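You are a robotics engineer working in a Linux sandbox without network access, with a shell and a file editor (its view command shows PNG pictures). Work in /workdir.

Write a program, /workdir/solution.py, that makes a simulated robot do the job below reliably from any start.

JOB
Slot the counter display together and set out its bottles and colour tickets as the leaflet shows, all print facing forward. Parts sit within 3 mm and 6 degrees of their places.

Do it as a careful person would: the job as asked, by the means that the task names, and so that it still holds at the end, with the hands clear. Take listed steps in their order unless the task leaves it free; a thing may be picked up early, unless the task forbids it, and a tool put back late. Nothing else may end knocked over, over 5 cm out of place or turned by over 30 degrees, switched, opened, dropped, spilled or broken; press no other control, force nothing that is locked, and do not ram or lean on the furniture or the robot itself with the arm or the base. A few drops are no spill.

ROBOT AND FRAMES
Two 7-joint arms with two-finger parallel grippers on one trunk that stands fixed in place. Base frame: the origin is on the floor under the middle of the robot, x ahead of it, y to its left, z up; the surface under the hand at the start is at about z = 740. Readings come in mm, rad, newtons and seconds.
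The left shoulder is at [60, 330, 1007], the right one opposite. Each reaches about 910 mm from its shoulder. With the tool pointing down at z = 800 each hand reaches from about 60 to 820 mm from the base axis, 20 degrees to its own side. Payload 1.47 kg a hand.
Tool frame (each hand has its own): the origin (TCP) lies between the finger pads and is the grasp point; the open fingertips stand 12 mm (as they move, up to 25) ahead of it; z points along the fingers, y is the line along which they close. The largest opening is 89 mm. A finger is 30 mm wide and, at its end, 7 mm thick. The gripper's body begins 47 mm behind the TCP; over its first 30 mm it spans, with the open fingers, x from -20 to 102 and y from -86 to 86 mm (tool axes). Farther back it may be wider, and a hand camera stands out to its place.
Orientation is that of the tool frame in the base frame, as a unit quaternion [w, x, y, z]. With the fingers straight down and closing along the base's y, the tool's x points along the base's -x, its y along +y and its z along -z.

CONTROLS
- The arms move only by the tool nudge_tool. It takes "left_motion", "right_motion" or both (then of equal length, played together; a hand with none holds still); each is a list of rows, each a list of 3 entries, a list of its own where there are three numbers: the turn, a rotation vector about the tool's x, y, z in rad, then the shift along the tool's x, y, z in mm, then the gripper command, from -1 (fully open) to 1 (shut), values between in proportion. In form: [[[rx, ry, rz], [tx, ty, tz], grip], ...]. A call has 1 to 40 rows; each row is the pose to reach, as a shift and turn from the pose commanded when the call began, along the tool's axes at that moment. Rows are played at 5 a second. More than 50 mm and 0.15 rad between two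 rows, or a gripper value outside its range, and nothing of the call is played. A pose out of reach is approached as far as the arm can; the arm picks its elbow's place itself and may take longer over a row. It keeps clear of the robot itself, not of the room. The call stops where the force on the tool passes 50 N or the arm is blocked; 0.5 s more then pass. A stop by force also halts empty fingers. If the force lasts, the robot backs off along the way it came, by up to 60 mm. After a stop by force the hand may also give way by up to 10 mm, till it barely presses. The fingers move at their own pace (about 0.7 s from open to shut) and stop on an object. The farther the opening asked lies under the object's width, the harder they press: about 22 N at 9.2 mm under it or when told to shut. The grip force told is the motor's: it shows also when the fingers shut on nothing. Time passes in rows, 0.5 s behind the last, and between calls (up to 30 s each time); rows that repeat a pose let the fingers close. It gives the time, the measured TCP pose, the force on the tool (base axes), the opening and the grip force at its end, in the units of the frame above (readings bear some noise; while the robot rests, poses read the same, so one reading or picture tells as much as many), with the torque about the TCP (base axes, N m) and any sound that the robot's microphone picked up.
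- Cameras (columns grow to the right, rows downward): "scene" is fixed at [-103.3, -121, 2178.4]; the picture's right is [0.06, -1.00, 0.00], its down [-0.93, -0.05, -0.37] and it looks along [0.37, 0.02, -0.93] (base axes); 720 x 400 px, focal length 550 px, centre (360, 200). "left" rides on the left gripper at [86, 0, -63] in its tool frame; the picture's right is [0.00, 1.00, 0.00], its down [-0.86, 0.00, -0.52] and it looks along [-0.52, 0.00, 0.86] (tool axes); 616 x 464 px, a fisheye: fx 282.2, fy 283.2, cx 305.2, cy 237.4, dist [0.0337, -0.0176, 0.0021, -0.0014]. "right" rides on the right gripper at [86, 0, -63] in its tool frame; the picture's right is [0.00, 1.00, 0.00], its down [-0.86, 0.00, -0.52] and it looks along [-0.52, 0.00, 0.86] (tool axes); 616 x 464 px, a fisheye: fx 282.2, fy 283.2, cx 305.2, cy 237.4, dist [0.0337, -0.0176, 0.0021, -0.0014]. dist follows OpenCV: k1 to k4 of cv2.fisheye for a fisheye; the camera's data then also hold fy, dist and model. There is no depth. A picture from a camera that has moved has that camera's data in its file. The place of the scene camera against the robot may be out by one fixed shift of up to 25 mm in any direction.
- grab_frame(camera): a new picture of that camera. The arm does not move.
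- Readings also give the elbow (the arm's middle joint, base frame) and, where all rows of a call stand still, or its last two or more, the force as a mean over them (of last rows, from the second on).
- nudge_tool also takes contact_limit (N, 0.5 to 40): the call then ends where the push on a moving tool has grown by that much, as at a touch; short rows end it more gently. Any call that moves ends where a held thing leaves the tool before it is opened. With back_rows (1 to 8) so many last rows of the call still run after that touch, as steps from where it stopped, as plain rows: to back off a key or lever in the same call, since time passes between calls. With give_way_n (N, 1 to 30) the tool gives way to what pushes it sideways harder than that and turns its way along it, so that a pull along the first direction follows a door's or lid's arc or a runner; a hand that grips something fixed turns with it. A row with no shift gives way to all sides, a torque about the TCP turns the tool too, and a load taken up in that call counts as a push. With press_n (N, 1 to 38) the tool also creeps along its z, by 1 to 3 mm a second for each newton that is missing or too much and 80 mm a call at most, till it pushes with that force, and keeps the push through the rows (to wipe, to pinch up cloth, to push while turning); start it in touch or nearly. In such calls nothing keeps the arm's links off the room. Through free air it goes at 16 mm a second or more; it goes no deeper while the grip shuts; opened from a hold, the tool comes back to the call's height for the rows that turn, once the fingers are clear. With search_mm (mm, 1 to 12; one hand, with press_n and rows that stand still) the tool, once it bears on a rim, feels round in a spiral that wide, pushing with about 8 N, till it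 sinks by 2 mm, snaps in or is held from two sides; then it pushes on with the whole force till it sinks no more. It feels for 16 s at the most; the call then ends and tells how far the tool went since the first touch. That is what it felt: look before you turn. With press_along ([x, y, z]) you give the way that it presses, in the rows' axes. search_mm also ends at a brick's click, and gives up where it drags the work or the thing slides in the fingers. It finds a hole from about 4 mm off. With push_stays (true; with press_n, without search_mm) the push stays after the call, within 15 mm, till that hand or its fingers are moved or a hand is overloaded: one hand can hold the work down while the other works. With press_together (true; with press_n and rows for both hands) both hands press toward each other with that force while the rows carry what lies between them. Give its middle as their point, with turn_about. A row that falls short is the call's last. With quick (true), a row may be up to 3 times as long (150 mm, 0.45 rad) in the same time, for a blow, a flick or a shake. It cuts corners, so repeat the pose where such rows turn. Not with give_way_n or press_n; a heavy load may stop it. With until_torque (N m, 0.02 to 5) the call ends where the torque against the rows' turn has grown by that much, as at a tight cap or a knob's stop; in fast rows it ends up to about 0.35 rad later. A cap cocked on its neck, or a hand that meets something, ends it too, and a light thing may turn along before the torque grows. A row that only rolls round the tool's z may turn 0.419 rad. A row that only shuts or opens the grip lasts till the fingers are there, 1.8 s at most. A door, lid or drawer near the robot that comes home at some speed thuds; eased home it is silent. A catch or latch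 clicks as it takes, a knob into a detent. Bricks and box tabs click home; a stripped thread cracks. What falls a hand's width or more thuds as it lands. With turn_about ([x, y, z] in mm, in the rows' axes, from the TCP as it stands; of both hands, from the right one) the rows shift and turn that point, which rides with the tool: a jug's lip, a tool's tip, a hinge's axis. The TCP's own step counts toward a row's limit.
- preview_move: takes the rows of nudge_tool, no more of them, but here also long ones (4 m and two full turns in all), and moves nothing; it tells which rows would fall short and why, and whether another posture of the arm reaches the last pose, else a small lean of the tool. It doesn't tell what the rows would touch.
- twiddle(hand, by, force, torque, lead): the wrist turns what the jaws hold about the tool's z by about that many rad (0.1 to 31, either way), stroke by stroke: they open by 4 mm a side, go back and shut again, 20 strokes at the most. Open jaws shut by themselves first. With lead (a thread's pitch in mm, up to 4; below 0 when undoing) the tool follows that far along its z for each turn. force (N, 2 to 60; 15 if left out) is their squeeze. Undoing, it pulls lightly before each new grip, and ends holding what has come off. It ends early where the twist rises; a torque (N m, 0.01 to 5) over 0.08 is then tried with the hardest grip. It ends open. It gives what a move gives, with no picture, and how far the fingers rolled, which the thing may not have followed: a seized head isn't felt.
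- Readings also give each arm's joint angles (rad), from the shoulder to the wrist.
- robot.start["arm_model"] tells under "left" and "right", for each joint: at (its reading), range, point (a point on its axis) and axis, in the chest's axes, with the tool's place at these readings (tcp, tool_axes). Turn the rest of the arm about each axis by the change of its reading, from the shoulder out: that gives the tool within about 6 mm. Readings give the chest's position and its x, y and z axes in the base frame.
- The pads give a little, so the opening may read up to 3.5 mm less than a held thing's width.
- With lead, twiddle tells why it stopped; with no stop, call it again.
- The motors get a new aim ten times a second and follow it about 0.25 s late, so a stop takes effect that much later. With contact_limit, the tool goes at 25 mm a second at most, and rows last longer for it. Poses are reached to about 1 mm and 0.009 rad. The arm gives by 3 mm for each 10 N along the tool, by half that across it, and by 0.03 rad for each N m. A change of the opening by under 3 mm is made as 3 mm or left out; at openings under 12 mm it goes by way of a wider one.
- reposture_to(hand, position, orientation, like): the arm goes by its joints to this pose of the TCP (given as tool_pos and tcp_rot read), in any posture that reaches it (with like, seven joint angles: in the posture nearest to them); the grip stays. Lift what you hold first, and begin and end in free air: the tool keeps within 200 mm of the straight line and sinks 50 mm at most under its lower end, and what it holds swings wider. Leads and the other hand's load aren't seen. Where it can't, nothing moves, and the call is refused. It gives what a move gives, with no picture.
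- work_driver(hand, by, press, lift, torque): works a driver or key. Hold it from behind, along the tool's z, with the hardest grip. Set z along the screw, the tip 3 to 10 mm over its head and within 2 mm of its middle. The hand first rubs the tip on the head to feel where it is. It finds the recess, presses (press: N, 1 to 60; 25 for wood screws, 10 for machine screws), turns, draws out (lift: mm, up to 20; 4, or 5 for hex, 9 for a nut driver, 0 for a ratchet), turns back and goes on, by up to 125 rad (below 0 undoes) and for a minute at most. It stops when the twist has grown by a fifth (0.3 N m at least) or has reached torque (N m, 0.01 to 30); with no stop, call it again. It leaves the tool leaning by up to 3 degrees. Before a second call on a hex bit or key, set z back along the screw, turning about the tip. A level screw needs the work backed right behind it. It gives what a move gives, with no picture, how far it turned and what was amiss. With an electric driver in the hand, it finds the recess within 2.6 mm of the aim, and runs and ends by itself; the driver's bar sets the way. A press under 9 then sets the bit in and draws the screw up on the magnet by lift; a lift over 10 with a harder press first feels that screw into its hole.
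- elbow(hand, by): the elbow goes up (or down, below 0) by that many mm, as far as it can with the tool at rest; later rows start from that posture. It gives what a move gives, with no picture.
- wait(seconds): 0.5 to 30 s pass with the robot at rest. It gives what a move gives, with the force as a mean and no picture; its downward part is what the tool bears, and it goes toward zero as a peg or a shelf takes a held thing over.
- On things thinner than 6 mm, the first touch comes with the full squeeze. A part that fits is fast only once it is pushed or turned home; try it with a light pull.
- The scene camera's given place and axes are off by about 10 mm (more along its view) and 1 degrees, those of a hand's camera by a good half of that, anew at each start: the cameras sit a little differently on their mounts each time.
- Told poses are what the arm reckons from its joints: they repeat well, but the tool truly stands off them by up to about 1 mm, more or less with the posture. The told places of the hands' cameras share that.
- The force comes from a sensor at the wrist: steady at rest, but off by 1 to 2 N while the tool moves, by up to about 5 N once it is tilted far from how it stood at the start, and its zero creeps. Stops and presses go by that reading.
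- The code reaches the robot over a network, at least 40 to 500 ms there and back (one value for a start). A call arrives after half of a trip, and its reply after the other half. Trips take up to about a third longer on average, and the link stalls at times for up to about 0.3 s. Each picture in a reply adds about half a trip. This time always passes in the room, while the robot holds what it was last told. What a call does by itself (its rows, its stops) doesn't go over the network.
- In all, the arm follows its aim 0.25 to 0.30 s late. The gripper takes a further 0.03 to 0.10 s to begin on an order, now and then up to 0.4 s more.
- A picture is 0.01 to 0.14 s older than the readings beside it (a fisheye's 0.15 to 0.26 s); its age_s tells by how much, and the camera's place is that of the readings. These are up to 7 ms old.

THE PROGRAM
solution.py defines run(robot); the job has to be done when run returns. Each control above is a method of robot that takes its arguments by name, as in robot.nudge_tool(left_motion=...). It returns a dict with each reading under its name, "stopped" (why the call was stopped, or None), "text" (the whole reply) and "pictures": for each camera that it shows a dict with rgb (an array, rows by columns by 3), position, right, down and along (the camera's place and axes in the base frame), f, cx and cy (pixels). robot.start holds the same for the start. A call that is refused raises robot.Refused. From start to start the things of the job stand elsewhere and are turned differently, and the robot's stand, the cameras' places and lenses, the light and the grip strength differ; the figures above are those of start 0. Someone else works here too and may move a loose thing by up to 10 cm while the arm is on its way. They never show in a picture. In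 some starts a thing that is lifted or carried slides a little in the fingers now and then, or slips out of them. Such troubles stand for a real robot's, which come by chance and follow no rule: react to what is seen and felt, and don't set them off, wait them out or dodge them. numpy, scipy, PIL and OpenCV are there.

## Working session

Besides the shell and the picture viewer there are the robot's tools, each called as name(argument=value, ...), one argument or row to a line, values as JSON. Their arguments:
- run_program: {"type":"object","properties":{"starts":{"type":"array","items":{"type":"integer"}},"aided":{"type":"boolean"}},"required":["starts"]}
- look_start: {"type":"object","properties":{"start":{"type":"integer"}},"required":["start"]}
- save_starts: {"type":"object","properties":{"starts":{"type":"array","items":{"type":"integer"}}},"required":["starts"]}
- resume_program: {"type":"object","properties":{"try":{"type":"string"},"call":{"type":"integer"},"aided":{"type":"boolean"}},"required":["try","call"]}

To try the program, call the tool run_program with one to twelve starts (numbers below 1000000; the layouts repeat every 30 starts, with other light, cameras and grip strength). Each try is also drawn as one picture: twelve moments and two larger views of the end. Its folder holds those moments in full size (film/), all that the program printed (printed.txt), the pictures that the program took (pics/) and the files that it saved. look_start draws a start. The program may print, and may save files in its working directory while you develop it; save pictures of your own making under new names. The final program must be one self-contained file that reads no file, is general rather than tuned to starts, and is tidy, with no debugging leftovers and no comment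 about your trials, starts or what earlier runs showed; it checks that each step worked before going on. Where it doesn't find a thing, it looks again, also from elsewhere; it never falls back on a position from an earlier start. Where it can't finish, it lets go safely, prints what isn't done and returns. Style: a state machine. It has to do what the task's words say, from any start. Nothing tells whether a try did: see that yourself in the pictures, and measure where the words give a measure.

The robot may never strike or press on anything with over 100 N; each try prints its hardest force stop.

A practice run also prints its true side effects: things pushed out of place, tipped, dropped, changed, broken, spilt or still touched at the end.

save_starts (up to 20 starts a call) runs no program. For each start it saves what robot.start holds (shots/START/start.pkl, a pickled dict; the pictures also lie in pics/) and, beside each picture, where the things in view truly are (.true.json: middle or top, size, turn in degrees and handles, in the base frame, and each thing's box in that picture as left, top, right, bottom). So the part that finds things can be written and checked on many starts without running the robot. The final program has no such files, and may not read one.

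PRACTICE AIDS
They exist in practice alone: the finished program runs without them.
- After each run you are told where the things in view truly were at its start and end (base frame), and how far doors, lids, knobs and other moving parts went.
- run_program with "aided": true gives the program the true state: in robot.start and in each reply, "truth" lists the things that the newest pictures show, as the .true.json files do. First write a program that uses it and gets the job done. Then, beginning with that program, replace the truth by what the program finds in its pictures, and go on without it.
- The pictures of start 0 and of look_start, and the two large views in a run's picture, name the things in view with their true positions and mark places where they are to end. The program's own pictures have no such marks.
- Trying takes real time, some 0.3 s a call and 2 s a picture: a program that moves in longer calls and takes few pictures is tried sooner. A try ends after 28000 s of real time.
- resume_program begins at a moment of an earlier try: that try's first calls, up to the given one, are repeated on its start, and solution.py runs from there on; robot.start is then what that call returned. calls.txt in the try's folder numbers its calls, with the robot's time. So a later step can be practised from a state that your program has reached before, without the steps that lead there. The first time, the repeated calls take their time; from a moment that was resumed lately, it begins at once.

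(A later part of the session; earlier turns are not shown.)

```bash
cd /workdir; for a in 35:74 51:77 38:372; do s=${a%:*}; n=${a#*:}; echo "== $s"; grep -B6 -m1 "left the fingers" runs/017_start$s/log.txt | cut -c1-170; awk -v n=$n '$1>=n-7 && $1<=n+1' runs/017_start$s/calls.log | sed 's/\[[-0-9., ]*\] \[[-0-9., ]*\] F/F/' | cut -c1-330; done
```

```text
== 35
 116 #63 marks ('amber', 'blue', 'white', 'black') {'amber': array([5.7, 0. , 0. , 0. ]), 'blue': array([0. , 5.7, 0. , 0. ]), 'white': array([0. , 0. , 6.6, 2.4]), 'blac
 116 #63 == approach left side panel real 399
 116 #63 plan left side panel 0 1.4 left [ 5.  0. 74.] -180 -180 lean 20 0
 153 #67 f2 hover 1 0.74 moved [-1.1 -0.5  0.1] [ 0.  0. -0.] [  18.6 -170.1  -18.2] r[0.3 0.1 0.2] err [-0.4  0.4  0.7] tilt 0
 161 #71 closed 6.0 6 [-1.0, 0.2, 3.2]
 166 #74 STOP stopped in row 4 (left hand): the held thing left the tool; the commanded pose is now the measured o
 166 #74 TROUBLE the left side panel left the fingers
68 156.2 nudge_tool left 9 4 [706.3, -74.9, 853.6] F [0.2, -0.1, 1.8] [0.02, 0.11, 0.0] 20.4 None
69 157.8 nudge_tool left 5 3 [707.4, -75.1, 835.8] F [0.3, -0.3, 1.6] [0.04, 0.12, 0.02] 20.4 None
70 159.4 nudge_tool left 5 3 [706.0, -74.7, 823.2] F [0.3, -0.3, 1.6] [0.05, 0.11, 0.01] 20.4 None
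71 161.2 nudge_tool left 4 None [707.1, -74.7, 823.3] F [-1.0, 0.2, 3.2] [0.07, 0.12, -0.04] 6.0 None
72 162.5 nudge_tool left 4 10 [706.7, -74.2, 836.7] F [0.2, -0.2, 0.5] [0.03, 0.1, 0.01] 6.0 None
73 164.2 nudge_tool left 4 None [707.0, -74.8, 901.7] F [0.2, -0.3, 0.4] [0.05, 0.09, 0.01] 6.0 None
74 165.8 nudge_tool left 9 None [702.3, 47.1, 893.5] F [0.1, -0.4, 1.2] [0.06, 0.07, 0.02] 0.0 stopped in row 4 (left hand): the held thing left the tool; the commanded pose is now the measured one
75 167.4 nudge_tool left 4 None [702.4, 46.9, 893.7] F [0.0, -0.3, 1.5] [0.04, 0.07, 0.01] 14.0 None
== 51
 124 #65 marks ('amber', 'blue', 'white', 'black') {'amber': array([6.5, 0. , 0. , 0. ]), 'blue': array([0. , 5.5, 0. , 0. ]), 'white': array([0. , 0. , 6.6, 2.6]), 'blac
 124 #65 == approach left side panel real 604
 124 #65 plan left side panel 0 0.8 left [ 8.  0. 85.] -180 -180 lean 10 0
 163 #70 f2 hover 1 0.72 moved [-1.7  0.1 -0. ] [ 0.4 -0.   0.1] [  17.9 -169.7  -18.5] r[0.6 0.1 0.2] err [-0.8  1.  -0.6] tilt 0
 170 #74 closed 6.1 6 [-0.1, -0.6, 0.3]
 176 #77 STOP stopped in row 9 (left hand): the held thing left the tool; the commanded pose is now the measured o
 176 #77 TROUBLE the left side panel left the fingers
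71 164.8 nudge_tool left 4 4 [658.9, -72.9, 863.6] F [-0.4, 0.0, -0.1] [0.0, -0.07, 0.0] 19.8 None
72 166.4 nudge_tool left 5 3 [659.1, -74.6, 845.4] F [-0.3, 0.2, 0.3] [-0.02, -0.03, 0.0] 19.8 None
73 168.1 nudge_tool left 5 3 [658.8, -74.6, 832.2] F [0.0, -0.1, 0.3] [0.01, 0.02, 0.02] 19.8 None
74 169.8 nudge_tool left 4 None [658.7, -74.8, 832.2] F [-0.1, -0.6, 0.3] [-0.02, 0.04, 0.03] 6.1 None
75 171.2 nudge_tool left 4 10 [658.6, -73.3, 846.0] F [-0.4, -0.1, -0.8] [0.02, -0.03, 0.0] 6.1 None
76 173.0 nudge_tool left 4 None [659.2, -73.0, 910.5] F [-0.4, -0.3, -1.2] [0.03, -0.06, 0.02] 6.1 None
77 175.8 nudge_tool left 9 None [649.3, 208.9, 894.2] F [-0.4, 0.2, 0.1] [-0.03, -0.04, -0.01] 0.0 stopped in row 9 (left hand): the held thing left the tool; the commanded pose is now the measured one
78 177.6 nudge_tool left 4 None [649.2, 208.7, 894.2] F [-0.4, -0.3, 0.0] [0.03, -0.05, 0.01] 14.1 None
== 38
 688 #357 misfit 0.71 0.12
 688 #357 == approach cream tier real 1571
 697 #360 plan cream tier 0 1.9 left [16. 26. 30.] -90 -90 lean 0 0
 710 #365 f30 hover 1 0.91 moved [0.1 0.1 0.6] [-0.2  0.1 -0. ] [-84.8 290.  -17.9] r[-0.2 -0.  -0. ] err [ 0.3 -0.   0.1] tilt 0
 717 #369 closed 16.3 17.0 [-0.6, -1.1, 1.2]
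 724 #372 STOP stopped in row 9 (left hand): the held thing left the tool; the commanded pose is now the measured o
 724 #372 TROUBLE the cream tier left the fingers
366 712.0 nudge_tool left 4 4 [564.8, 460.8, 809.6] F [-0.1, 0.1, -0.3] [-0.01, -0.01, -0.02] 24.8 None
367 713.7 nudge_tool left 5 3 [564.9, 461.5, 789.9] F [-0.2, -0.1, -0.8] [0.02, -0.03, -0.02] 24.8 None
368 715.4 nudge_tool left 5 3 [564.8, 460.7, 777.9] F [0.0, 0.0, -0.3] [0.0, -0.01, -0.02] 24.8 None
369 717.2 nudge_tool left 4 None [564.7, 461.4, 778.4] F [-0.6, -1.1, 1.2] [-0.05, 0.02, -0.03] 16.3 None
370 718.8 nudge_tool left 4 10 [565.2, 461.4, 791.9] F [-0.4, 0.3, -1.8] [0.0, -0.08, -0.02] 16.3 None
371 721.1 nudge_tool left 7 None [565.3, 461.0, 896.6] F [-0.4, 0.4, -2.0] [-0.02, -0.08, -0.03] 16.3 None
372 723.6 nudge_tool left 10 None [597.9, 215.6, 890.8] F [-0.2, 0.5, -0.2] [-0.06, -0.04, -0.03] 0.0 stopped in row 9 (left hand): the held thing left the tool; the commanded pose is now the measured one
373 725.3 nudge_tool left 4 None [598.1, 215.5, 890.8] F [-0.2, 0.3, -0.4] [-0.05, -0.02, -0.03] 24.1 None
```

```bash
cd /workdir; wc -l src/*.py; ls runs | tail -20
```

```text
   308 src/a_geometry.py
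   255 src/b_vision.py
     8 src/build.py
   335 src/c_arm.py
   172 src/d_plan.py
    89 src/dev.py
   665 src/e_job.py
    18 src/resume.py
  1850 total
014_start0
015_start0
016_start0
016_start1
016_start3
016_start6
016_start7
016_start8
017_start31
017_start33
017_start34
017_start35
017_start36
017_start37
017_start38
017_start39
017_start49
017_start51
017_start55
017_start57
```

```bash
cd /workdir; cat src/a_geometry.py
```

```text
"""Builds the counter display and sets out its bottles and tickets, in the leaflet's order.

The hand cameras are calibrated on the display's base. Every part is found by fitting its outline
to pictures, carried by one hand while the other watches, felt into its place and checked again.
Lengths are in mm, poses are 4 x 4 matrices, and a part's origin is the middle of its foot.
"""
import itertools

import cv2
import numpy as np
from scipy.spatial.transform import Rotation


# ---------------------------------------------------------------- poses and boxes

def frame(place=(0, 0, 0), axes=np.eye(3)):
    pose = np.eye(4)
    pose[:3, :3], pose[:3, 3] = axes, place
    return pose


def shift(x, y, z):
    return frame((x, y, z))


def turn(axis, degrees):
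    a, b = {'x': (1, 2), 'y': (2, 0), 'z': (0, 1)}[axis]
    pose = np.eye(4)
    pose[a, a] = pose[b, b] = np.cos(np.radians(degrees))
    pose[b, a] = np.sin(np.radians(degrees))
    pose[a, b] = -pose[b, a]
    return pose


def inverse(pose):
    return np.linalg.inv(pose)


def carried(pose, points):
    return np.asarray(points, float) @ pose[:3, :3].T + pose[:3, 3]


def screw(step):
    """The pose for a shift and a rotation vector."""
    return frame(step[:3], Rotation.from_rotvec(step[3:]).as_matrix())


def unscrew(pose):
    return np.r_[pose[:3, 3], Rotation.from_matrix(pose[:3, :3]).as_rotvec()]


def apart(a, b):
    """Distance and angle (degrees) between two poses."""
    cosine = ((a[:3, :3] * b[:3, :3]).sum() - 1) / 2
    return np.linalg.norm(a[:3, 3] - b[:3, 3]), np.degrees(np.arccos(np.clip(cosine, -1, 1)))


def raised(pose, height):
    return shift(0, 0, height) @ pose


def heading(pose):
    """Turn about the vertical in degrees, told by the pose's y axis."""
    return np.degrees(np.arctan2(-pose[0, 1], pose[1, 1]))


def wrapped(degrees):
    return (degrees + 180) % 360 - 180


def unit(vectors):
    return vectors / (np.linalg.norm(vectors, axis=-1, keepdims=True) + 1e-9)


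def dot(a, b):
    return (a * b).sum(-1, keepdims=True)


def square_to(axis, vectors):
    """The direction of what is left of the vectors without their part along the axis."""
    return unit(vectors - axis * dot(vectors, axis))


def ramp(value, zero, one):
    return np.clip((value - zero) / (one - zero), 0, 1)


def blocks(*spans):
    """Boxes from (x0, x1, y0, y1, z0, z1); each is five rows: middle, three axes, half sizes."""
    spans = np.array(spans, float).reshape(-1, 3, 2)
    boxes = np.zeros((len(spans), 5, 3))
    boxes[:, 0], boxes[:, 1:4], boxes[:, 4] = spans.mean(2), np.eye(3), abs(spans[..., 1] - spans[..., 0]) / 2
    return boxes


def bar(start, end, side, width, depth):
    """A box round a line, with its width toward side; it overhangs both ends by half its depth."""
    along = unit(end - start)
    side = square_to(along, side)
    half = np.linalg.norm(end - start) / 2 + depth / 2, width / 2, depth / 2
    return np.array([[(start + end) / 2, along, side, np.cross(along, side), half]])


def placed(pose, boxes):
    moved = boxes.copy()
    moved[:, :4] = boxes[:, :4] @ pose[:3, :3].T
    moved[:, 0] += pose[:3, 3]
    return moved


def grown(boxes, by):
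    larger = boxes.copy()
    larger[:, 4] = np.maximum(boxes[:, 4] + by, .1)
    return larger


def joined(*groups):
    return np.concatenate([np.zeros((0, 5, 3)), *groups])


def extents(boxes):
    return (abs(boxes[:, 1:4]) * boxes[:, 4, :, None]).sum(1)


def inside(points, boxes):
    local = np.einsum('pbk,bik->pbi', points[:, None] - boxes[:, 0], boxes[:, 1:4])
    return (abs(local) <= boxes[:, 4]).all(2).any(1)


def clearance(these, those, enough=30.):
    """A lower bound of the gap between two sets of boxes, by separating axes."""
    rough = abs(these[:, None, 0] - those[:, 0]) - extents(these)[:, None] - extents(those)
    i, j = np.nonzero(rough.max(2) < enough)
    if not len(i):
        return enough
    a, b = these[i], those[j]
    axes = np.concatenate([a[:, 1:4], b[:, 1:4], unit(np.cross(a[:, 1:4, None], b[:, None, 1:4])).reshape(-1, 9, 3)], 1)
    gap = abs(axes @ (a[:, 0] - b[:, 0])[..., None])
    for box in (a, b):
        gap -= abs(axes @ box[:, 1:4].transpose(0, 2, 1)) @ box[:, 4, :, None]
    return min(enough, float(gap.max(1).min()))


def hidden(eye, points, boxes):
    """Which of the points have a box between them and the eye."""
    covered = np.zeros(len(points), bool)
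    offset, rays = boxes[:, 0] - eye, points - eye
    distance, radius = np.linalg.norm(offset, axis=1), np.linalg.norm(boxes[:, 4], axis=1)
    cone = np.where(distance > radius, np.sqrt(np.maximum(distance ** 2 - radius ** 2, 0)), -np.inf)
    i, j = np.nonzero(unit(rays) @ offset.T >= cone)
    origin = np.einsum('bik,bk->bi', boxes[:, 1:4], -offset)[j]
    ray = np.einsum('nik,nk->ni', boxes[j, 1:4], rays[i]) + 1e-9
    near, far = (-np.sign(ray) * boxes[j, 4] - origin) / ray, (np.sign(ray) * boxes[j, 4] - origin) / ray
    covered[i[np.maximum(near.max(1), 0) < np.minimum(far.min(1), 1)]] = True
    return covered


# ---------------------------------------------------------------- the kit

class Shape:
    """Boxes that stand for a part's body, and wires that give its outline from any side.

    A wire is a point of an edge, its direction, the normals of the faces beside it, the radius it
    is rounded with, and the part's colour there.
    """

    def __init__(self, boxes, wires, slack=.3):
        self.boxes, self.core = boxes, grown(boxes, -slack)
        self.points, self.along, self.one, self.other, self.radius, self.colours = map(np.array, zip(*wires))
        self.height = (boxes[:, 0, 2] + extents(boxes)[:, 2]).max()
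        self.middle = np.average(boxes[:, 0], axis=0, weights=boxes[:, 4].prod(1))

    def outline(self, eye, some=slice(None)):
        """Outline points, outward normals, and which of them count for an eye in the part's frame."""
        one, other = self.one[some], self.other[some]
        normal = unit(np.cross(self.along[some], self.points[some] - eye[..., None, :]))
        normal *= np.where((normal * (one + other)).sum(-1) < 0, -1, 1)[..., None]
        counts = ((normal * one).sum(-1) >= -.01) & ((normal * other).sum(-1) >= -.01)
        return self.points[some] + normal * self.radius[some, None], normal, counts


def spread(half, pitch):
    count = max(1, round(2 * half / pitch))
    return (np.arange(count) + .5) / count * 2 * half - half


def box_wires(boxes, colour, pitch, margin=0.):
    wires, axes = [], np.eye(3)
    for box, k, s, t in itertools.product(boxes, range(3), (-1, 1), (-1, 1)):
        one, other = s * axes[k - 1], t * axes[k - 2]
        if box[4, k] > margin + 1:
            points = box[0] + (one + other) * box[4] + spread(box[4, k] - margin, pitch)[:, None] * axes[k]
            buried = inside(points + .2 * (one - other), boxes) | inside(points + .2 * (other - one), boxes)
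            wires += [(point, axes[k], one, other, 0, colour) for point in points[~buried]]
    return wires


def slot_wires(middle, half, colour):
    wires, axes = [], np.eye(3)
    for k, s in itertools.product(range(2), (-1, 1)):
        out = s * axes[k]
        wires += [(middle - out * half[k] + t * axes[1 - k], axes[1 - k], out, out, 0, colour)
                  for t in spread(half[1 - k] - .5, 6)]
    return wires


def compass(count):
    """Level directions all round, each with the one square to it."""
    return [turn('z', 360 * k / count)[:3, :2].T for k in range(count)]


def ring_wires(radius, height, rounding, up, colour):
    return [(out * (radius - rounding) + [0, 0, height - up * rounding], along, out, (0, 0, up), rounding, colour)
            for out, along in compass(28)]


SIDE, COLUMNS = 112., (78., 26., -26., -78.)
PANEL_X, TICKET_X, MARK_X, TICKET_DEPTH = 9., -84., -90.5, 12.
MAT_Z, TABLE_Z = -18., -26.
CAP_RADIUS, CAP_HEIGHT, POCKET_DEPTH = 13.2, 18.5, 8.
POCKET_RADIUS = {'cream': 17., 'gold': 19.5}
ORDER = ('amber', 'blue', 'white', 'black')


def base_shape():
    boxes = blocks((-95, 95, -132, 132, MAT_Z, 0))
    wires = [w for w in box_wires(boxes, 'white', 8) if w[0][2] == 0]
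    for y in (SIDE, -SIDE):
        wires += slot_wires(np.array([PANEL_X, y, 0]), (45.4, 3.4), 'white')
    for y in COLUMNS:
        wires += slot_wires(np.array([TICKET_X, y, 0]), (2, 17.5), 'white')
    return Shape(boxes, wires)


def panel_shape():
    steps = [(-80, 46), (-72.4, 30), (-67.6, 46), (-44.5, 64), (-30.5, 46), (-22.9, 30), (-18.1, 46), (-8, 82),
             (15.5, 100), (29.5, 82), (37.1, 66), (41.9, 82), (53, 142), (64.1, 113), (68.9, 142), (80, 0)]
    boxes = blocks((-45, 45, -3, 3, 0, 12), *[(a, b, -3, 3, 12, top) for (a, top), (b, _) in zip(steps, steps[1:])])
    return Shape(boxes, box_wires(boxes, 'teal', 6))


def strip_shape(height, colour):
    ends = [(-2, 2, s * a, s * b, foot, height) for s in (-1, 1) for a, b, foot in ((108.5, 115.5, 16), (115.5, 124, 0))]
    boxes = blocks((-2, 2, -108.5, 108.5, 0, height), *ends)
    return Shape(boxes, box_wires(boxes, colour, 6))


def tier_shape(colour):
    boxes = blocks((-25, 25, -124, 124, 0, 12))
    slots = [w for y in (SIDE, -SIDE) for w in slot_wires(np.array([0, y, 12]), (7.4, 3.4), colour)]
    pockets = [((0, y, 12) - out * POCKET_RADIUS[colour], along, out, out, 0, colour)
               for y in COLUMNS for out, along in compass(14)]
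    return Shape(boxes, box_wires(boxes, colour, 8) + slots + pockets)


def bottle_shape(radius, height, colour):
    cap, neck, none = 'black' if colour == 'black' else 'white', height - CAP_HEIGHT, np.zeros(3)
    wires = (ring_wires(radius, 0, 4, -1, colour) + ring_wires(radius, neck - 2, 7, 1, colour)
             + ring_wires(CAP_RADIUS, neck, .5, -1, cap) + ring_wires(CAP_RADIUS, height, 1, 1, cap))
    for s in (-1, 1):
        wires += [((0, 0, z), (0, 0, s), none, none, radius, colour) for z in np.arange(6, neck - 9, 5)]
        wires += [((0, 0, z), (0, 0, s), none, none, CAP_RADIUS, cap) for z in np.arange(neck + 2, height - 1, 3)]
    slabs = blocks(*[(-.92 * r, .92 * r, -.53 * r, .53 * r, foot, top)
                     for r, foot, top in ((radius, 0, neck - 4), (CAP_RADIUS, neck - 4, height))])
    return Shape(joined(*[placed(turn('z', angle), slabs) for angle in (0, 60, 120)]), wires, slack=2.5)


def ticket_shape(colour):
    boxes = blocks((-1.5, 1.5, -17, 17, 0, 32))
    return Shape(boxes, box_wires(boxes, colour, 2.5, margin=2.5))


# The work place, from the base's top as it is first found: where the holders are, and what must not be touched.
PANEL_HOLDERS = [shift(19.5, y, MAT_Z) for y in (-170, -216)]
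STRIP_HOLDERS = [shift(x, 290, MAT_Z) for x in (-18.4, 19.6, 57.6, 95.6)]
TICKET_HOLDERS = [shift(-160.4, y, MAT_Z) for y in (96, 32, -32, -96)]
MAT = blocks((-224, 123, -440, 432, TABLE_Z, MAT_Z))
TABLE = blocks((-247, 450, -678, 680, TABLE_Z - 30, TABLE_Z))
WALL = blocks((-1200, 700, -900, -692, -700, 900))
LEAFLET = placed(shift(145, -390, TABLE_Z) @ turn('y', 30), blocks((-5, 90, -275, 275, 0, 310)))
CLOTH = blocks((110, 400, 380, 680, TABLE_Z, 60))
HOLDERS = joined(
    *[placed(at, blocks((x - 8, x + 8, s * 3.5, s * 9.5, 0, 10))) for at in PANEL_HOLDERS for x in (-32, 32) for s in (-1, 1)],
    *[placed(at, blocks((s * 2.5, s * 8.5, y - 8, y + 8, 0, 10))) for at in STRIP_HOLDERS for y in (-80, 80) for s in (-1, 1)],
    *[placed(at, blocks((s * 2, s * 8, -13, 13, 0, 10))) for at in TICKET_HOLDERS for s in (-1, 1)])


class Thing:
    """A part: its pose (None while it is not found), and where it stands in the job.

    A part is vouched for when it has been missed, and then found again in the same place.
    """

    def __init__(self, name, kind, shape, colour, diameter=0.):
        self.name, self.kind, self.shape, self.colour, self.diameter = name, kind, shape, colour, diameter
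        self.pose, self.last_place, self.done, self.given_up, self.vouched = None, None, False, False, False

    def lose(self):
        self.pose, self.last_place, self.done = None, self.middle(), False

    def lies(self):
        return self.pose[2, 2] < .7

    def boxes(self):
        return placed(self.pose, self.shape.boxes)

    def middle(self):
        return carried(self.pose, self.shape.middle)
```

```bash
cd /workdir; cat src/b_vision.py
```

```text
# ---------------------------------------------------------------- pictures

# Hue, its spread (degrees), and the least saturation of each colour.
HUES = {'teal': (177, 22, .25), 'green': (135, 30, .13), 'pink': (350, 20, .14), 'gold': (40, 13, .4),
        'cream': (45, 20, .1), 'amber': (15, 14, .4), 'blue': (230, 16, .38)}
VIEW_DOUBT = np.array([.45, .45, .45, .0013, .0013, .0013])
MOUNT_DOUBT = np.array([6, 6, 6, .012, .012, .012])


class Camera:
    """What is learnt about a hand camera: how it sits on its mount, and its colour cast."""

    def __init__(self, picture):
        self.mount = np.eye(4)
        self.balance_on(picture)

    def balance_on(self, picture):
        pixels = picture['rgb'].reshape(-1, 3)[::7].astype(float)
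        pixels = pixels[(pixels.max(1) < 250) & (pixels.min(1) > .6 * pixels.max(1))]
        light = pixels[pixels.sum(1) > np.percentile(pixels.sum(1), 80)]
        cast = np.median(light / light.mean(1, keepdims=True), axis=0)
        self.balance = (np.array([1.02, 1.005, .975]) / cast).astype(np.float32)


class View:
    """A fisheye picture, with the robot's parts that stood in the way when it was taken."""

    def __init__(self, picture, camera, robot_boxes):
        u, _, v = np.linalg.svd(np.array([picture['right'], picture['down'], picture['along']], float).T)
        self.told, self.camera = frame(picture['position'], u @ v), camera
        self.robot_boxes = np.array([box for box in robot_boxes if not inside(self.told[None, :3, 3], grown(box[None], 10))[0]])
        self.focal, self.centre = np.array([picture['f'], picture['fy']]), np.array([picture['cx'], picture['cy']])
        self.lens, self.error = picture['dist'], np.eye(4)
        rgb = cv2.GaussianBlur(picture['rgb'].astype(np.float32), (0, 0), .7)
        clipped = ramp(rgb, 232, 250)
        rgb *= camera.balance
        rgb += (rgb.max(2, keepdims=True) - rgb) * clipped
        self.rgb, self.matches = rgb / np.float32(np.percentile(rgb[::4, ::4].mean(2), 92)), {}
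        self.glare = clipped.max(2)

    @property
    def pose(self):
        return self.told @ self.camera.mount @ self.error

    def project(self, points):
        local = carried(inverse(self.pose), points)
        radius = np.hypot(local[..., 0], local[..., 1]) + 1e-9
        angle = np.arctan2(radius, local[..., 2])
        square, k = np.minimum(angle, 1.4) ** 2, self.lens
        bent = angle * (1 + square * (k[0] + square * (k[1] + square * (k[2] + square * k[3]))))
        return local[..., :2] * (bent / radius)[..., None] * self.focal + self.centre

    def shows(self, pixels):
        size = np.array(self.rgb.shape[1::-1])
        return ((pixels > 5) & (pixels < size - 6)).all(-1) & (np.linalg.norm(pixels - self.centre, axis=-1) < 300)

    def match(self, colour):
        """How well each pixel agrees with a colour, from 0 to 1."""
        if colour not in self.matches:
            hue, saturation, value = cv2.split(cv2.cvtColor(self.rgb, cv2.COLOR_RGB2HSV))
            if colour == 'white':
                match = ramp(saturation, .32, .2) * ramp(value, .15, .3)
                match *= ramp((self.rgb[..., 2] - self.rgb[..., 0]) / (value + .01), .13, .06)
            elif colour == 'black':
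                match = ramp(value, .42, .22) * ramp(saturation * value, .09, .05)
            else:
                middle, width, least = HUES[colour]
                match = ramp(abs(wrapped(hue - middle)), 1.4 * width, .8 * width) * ramp(saturation, .7 * least, 1.2 * least)
                match *= ramp(saturation * value, .015, .035)
                if colour == 'cream':
                    match = np.maximum(match * ramp(value, .25, .4), .7 * self.glare) * ramp(saturation, .55, .42)
            self.matches[colour] = match.astype(np.float32)
        return self.matches[colour]

    def matching(self, colours, pixels):
        """Agreement at pixels whose first index runs along colours."""
        result = np.zeros(pixels.shape[:-1], np.float32)
        for colour in set(colours):
            result[colours == colour] = sample(self.match(colour), pixels[colours == colour])
        return result


def sample(image, pixels):
    flat = pixels.reshape(-1, 2).astype(np.float32)
    padded = np.zeros((len(flat) // 1024 + 1, 1024, 2), np.float32)
    padded.reshape(-1, 2)[:len(flat)] = flat
    values = cv2.remap(image, padded, None, cv2.INTER_LINEAR)
    return values.reshape(-1, *image.shape[2:])[:len(flat)].reshape(pixels.shape[:-1] + image.shape[2:])


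def contrast(one, other):
    return np.linalg.norm(one - other, axis=-1) / (.35 + (one + other).mean(-1) / 2)


def visible(view, thing, others):
    """The outline of a thing as far as a view can show it: wires, points, normals."""
    eye = view.pose[:3, 3]
    points, normals, counts = thing.shape.outline(carried(inverse(thing.pose), eye))
    points, normals = carried(thing.pose, points), normals @ thing.pose[:3, :3].T
    wires = np.nonzero(counts & view.shows(view.project(points)))[0]
    points, normals = points[wires], normals[wires]
    free = ~hidden(eye, points, joined(placed(thing.pose, thing.shape.core), grown(view.robot_boxes, 1.5)))
    forward = points + 2 * unit(eye - points)
    free &= ~hidden(eye, forward, others) & ~hidden(eye, forward - 1.5 * normals, others)
    return wires[free], points[free], normals[free]


def trace(view, thing, others, reach):
    """Looks for the thing's edge across its expected outline, up to reach steps either way.

    A step is a pixel, or more where the thing is near or round. Edges that have the thing's colour
    inside are preferred, but others count too, since glossy faces mirror what is near them.
    """
    wires, points, normals = visible(view, thing, others)
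    pixels, colours, radius = view.project(points), thing.shape.colours[wires], thing.shape.radius[wires, None]
    per_mm = (view.project(points + .1 * normals) - pixels) / .1
    size = np.clip(np.linalg.norm(per_mm, axis=1, keepdims=True) * np.where(radius > 3, .9, .45), 1, 2.2)
    across, steps = unit(per_mm), np.arange(-reach - 3, reach + 3.1, .5)
    line = pixels[:, None] + steps[:, None] * (across * size)[:, None]
    rgb, match = sample(view.rgb, line), view.matching(colours, line)
    deep = view.matching(colours, view.project(points - np.minimum(radius, 8) * normals))[:, None] * (radius > 3)

    def part(values, offset):
        return values[:, 6 + offset:len(steps) - 6 + offset]

    below, here, above = (np.linalg.norm(part(rgb, k + 1) - part(rgb, k - 1), axis=-1) for k in (-1, 0, 1))
    within, without = np.maximum(part(match, -3) + part(match, -5), 1.2 * deep) / 2, (part(match, 3) + part(match, 5)) / 2
    strength = contrast(part(rgb, -3), part(rgb, 3))
    worth = (here >= below) & (here > above) & (strength > np.where(within > .35, .06, .1))
    merit = worth * np.maximum(within * (1 - .75 * without), .15) * strength / (strength + .25) * np.exp(-.5 * (steps[6:-6] / reach) ** 2)
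    rows, best = np.arange(len(wires)), merit.argmax(1)
    a, b, c = below[rows, best], here[rows, best], above[rows, best]
    offset = steps[6 + best] + .25 * np.clip((c - a) / (2 * b - a - c + 1e-9), -1, 1)
    found, trust = merit[rows, best] > 0, np.where(within[rows, best] > .35, 1, .5)
    edges = carried(inverse(thing.pose), points), normals, pixels + offset[:, None] * across * size, across / size, trust
    return len(wires), *(values[found] for values in edges)


def fit(views, doubts, surroundings, reaches=(6, 4, 2.5, 2), pivots=None, mounts=False):
    """Moves things so that their outlines agree with the views.

    doubts gives for each thing how far it may be off (three shifts, three turns) about its pivot,
    which is its own pose unless pivots names another. surroundings(thing) gives what may hide it.
    With mounts the cameras' seats are fitted too. Returns, for each thing, how many points of its
    outline were found, and how many should be visible.
    """
    things, cameras = list(doubts), list(dict.fromkeys(view.camera for view in views)) if mounts else []
    slot = {item: slice(6 * k, 6 * k + 6) for k, item in enumerate([*things, *views, *cameras])}
    doubt = np.concatenate([*[doubts[thing] for thing in things], *[VIEW_DOUBT] * len(views), *[MOUNT_DOUBT] * len(cameras)])
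    pivot = {thing: screw(unscrew((pivots or {}).get(thing, thing.pose))) for thing in things}
    rest = {thing: screw(unscrew(inverse(pivot[thing]) @ thing.pose)) for thing in things}
    seats, state = {camera: camera.mount for camera in cameras}, np.zeros(len(doubt))
    for view in views:
        view.error = np.eye(4)

    def leverage(pose, points, slopes):
        return np.hstack([slopes @ pose[:3, :3], np.cross(points - pose[:3, 3], slopes) @ pose[:3, :3]])

    for reach in reaches:
        traces = {}
        for thing in things:
            others = surroundings(thing)
            traces.update({(thing, view): trace(view, thing, others, reach) for view in views})
        for width in (.6 * reach, .35 * reach, .2 * reach, .2 * reach):
            matrix, pull, hits = np.diag(doubt ** -2.), -state / doubt ** 2, dict.fromkeys(things, 0)
            for (thing, view), (_, local, normals, seen, across, trust) in traces.items():
                points = carried(thing.pose, local)
                pixels = view.project(points)
                miss = ((seen - pixels) * across).sum(1)
                slopes = normals * ((view.project(points + .1 * normals) - pixels) * across).sum(1, keepdims=True) / .1
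                rows = np.zeros((len(points), len(doubt)))
                rows[:, slot[thing]] = leverage(pivot[thing] @ screw(state[slot[thing]]), points, slopes)
                rows[:, slot[view]] = -leverage(view.pose, points, slopes)
                if mounts:
                    rows[:, slot[view.camera]] = rows[:, slot[view]]
                weights = trust / (1 + (miss / width) ** 2) / max(1, reach / 2.5) ** 2
                matrix += rows.T @ (rows * weights[:, None])
                pull += rows.T @ (miss * weights)
                hits[thing] += trust[abs(miss) < 1.1].sum()
            state += np.linalg.solve(matrix, pull)
            for thing in things:
                thing.pose = pivot[thing] @ screw(state[slot[thing]]) @ rest[thing]
            for view in views:
                view.error = screw(state[slot[view]])
            for camera in cameras:
                camera.mount = seats[camera] @ screw(state[slot[camera]])
    return {thing: (hits[thing], sum(traces[thing, view][0] for view in views)) for thing in things}


def share_of(hits, count):
    """The share of an outline that was found, marked down where little of it shows."""
    return hits / (count + 8)


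def sweep(views, thing, poses, depth, others):
    """Scores many poses of a thing: its colour depth mm inside the outline, and a change across it."""
    shape, axes, places = thing.shape, poses[:, :3, :3], poses[:, None, :3, 3]
    some = np.random.default_rng(0).permutation(len(shape.points))[:150]
    gained, asked = np.zeros(len(poses)), np.zeros(len(poses))
    for view in views:
        eye = view.pose[:3, 3]
        points, normals, counts = shape.outline(((eye - places) @ axes)[:, 0], some)
        points, normals = points @ axes.transpose(0, 2, 1) + places, normals @ axes.transpose(0, 2, 1)
        which, wires = np.nonzero(counts)
        points, normals = points[which, wires], normals[which, wires]
        inner, outer = view.project(points - depth * normals), view.project(points + depth * normals)
        free = view.shows(inner) & view.shows(outer)
        cells, back = np.unique(np.round(points[free] / 8).astype(np.int64) @ [1, 1 << 12, 1 << 24], True, True)[1:]
        probes = points[free][cells]
        free[free] = ~hidden(eye, probes + 12 * unit(eye - probes), joined(others, view.robot_boxes))[back]
        which, colours, inner, outer = which[free], shape.colours[some][wires[free]], inner[free], outer[free]
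        change = contrast(sample(view.rgb, inner), sample(view.rgb, outer))
        score = view.matching(colours, inner) * (1 - .3 * view.matching(colours, outer)) * change / (change + .1)
        gained += np.bincount(which, score, len(poses))
        asked += np.bincount(which, minlength=len(poses))
    return gained / (asked + .15 * asked.max() + 1)


def tinted(views, colour, points):
    """Which points show the colour, with some edge near by, in most of the views that reach them."""
    agree, shown = np.zeros(len(points)), np.zeros(len(points))
    for view in views:
        pixels = view.project(points)
        free = view.shows(pixels) & ~hidden(view.pose[:3, 3], points, view.robot_boxes)
        edges = cv2.morphologyEx(view.rgb.mean(2), cv2.MORPH_GRADIENT, np.ones((3, 3))) > .06
        likely = cv2.dilate(view.match(colour), np.ones((5, 5))) * cv2.dilate(edges.astype(np.uint8), np.ones((61, 61)))
        agree += free * sample(likely, pixels)
        shown += free
    return agree > .55 * np.maximum(shown, 1)


def likeliest(views, thing, poses, depth, others, count):
    """The best few of the poses, no two alike."""
    scores = np.concatenate([np.zeros(0)] + [sweep(views, thing, poses[k:k + 3000], depth, others)
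                                             for k in range(0, len(poses), 3000)])
    middles, best = poses[:, :3, :3] @ thing.shape.middle + poses[:, :3, 3], []
    while len(best) < count and len(scores) and scores.max() > .12:
        k = scores.argmax()
        best.append(poses[k])
        alike = (np.linalg.norm(middles - middles[k], axis=1) < 4 * depth) & ((poses * poses[k])[:, :3, :3].sum((1, 2)) > 2.5)
        scores[alike] = 0
    return best


def lattice(origin, xs, ys, attitudes=(np.eye(4),)):
    """Every attitude at every point of a grid in the x-y plane of origin."""
    poses = np.tile(np.array(attitudes)[:, None], (1, len(xs) * len(ys), 1, 1))
    poses[..., :2, 3] += np.array(np.meshgrid(xs, ys)).reshape(2, -1).T
    return origin @ poses.reshape(-1, 4, 4)


def around(half, step):
    return np.arange(-half, half + step / 2, step)
```

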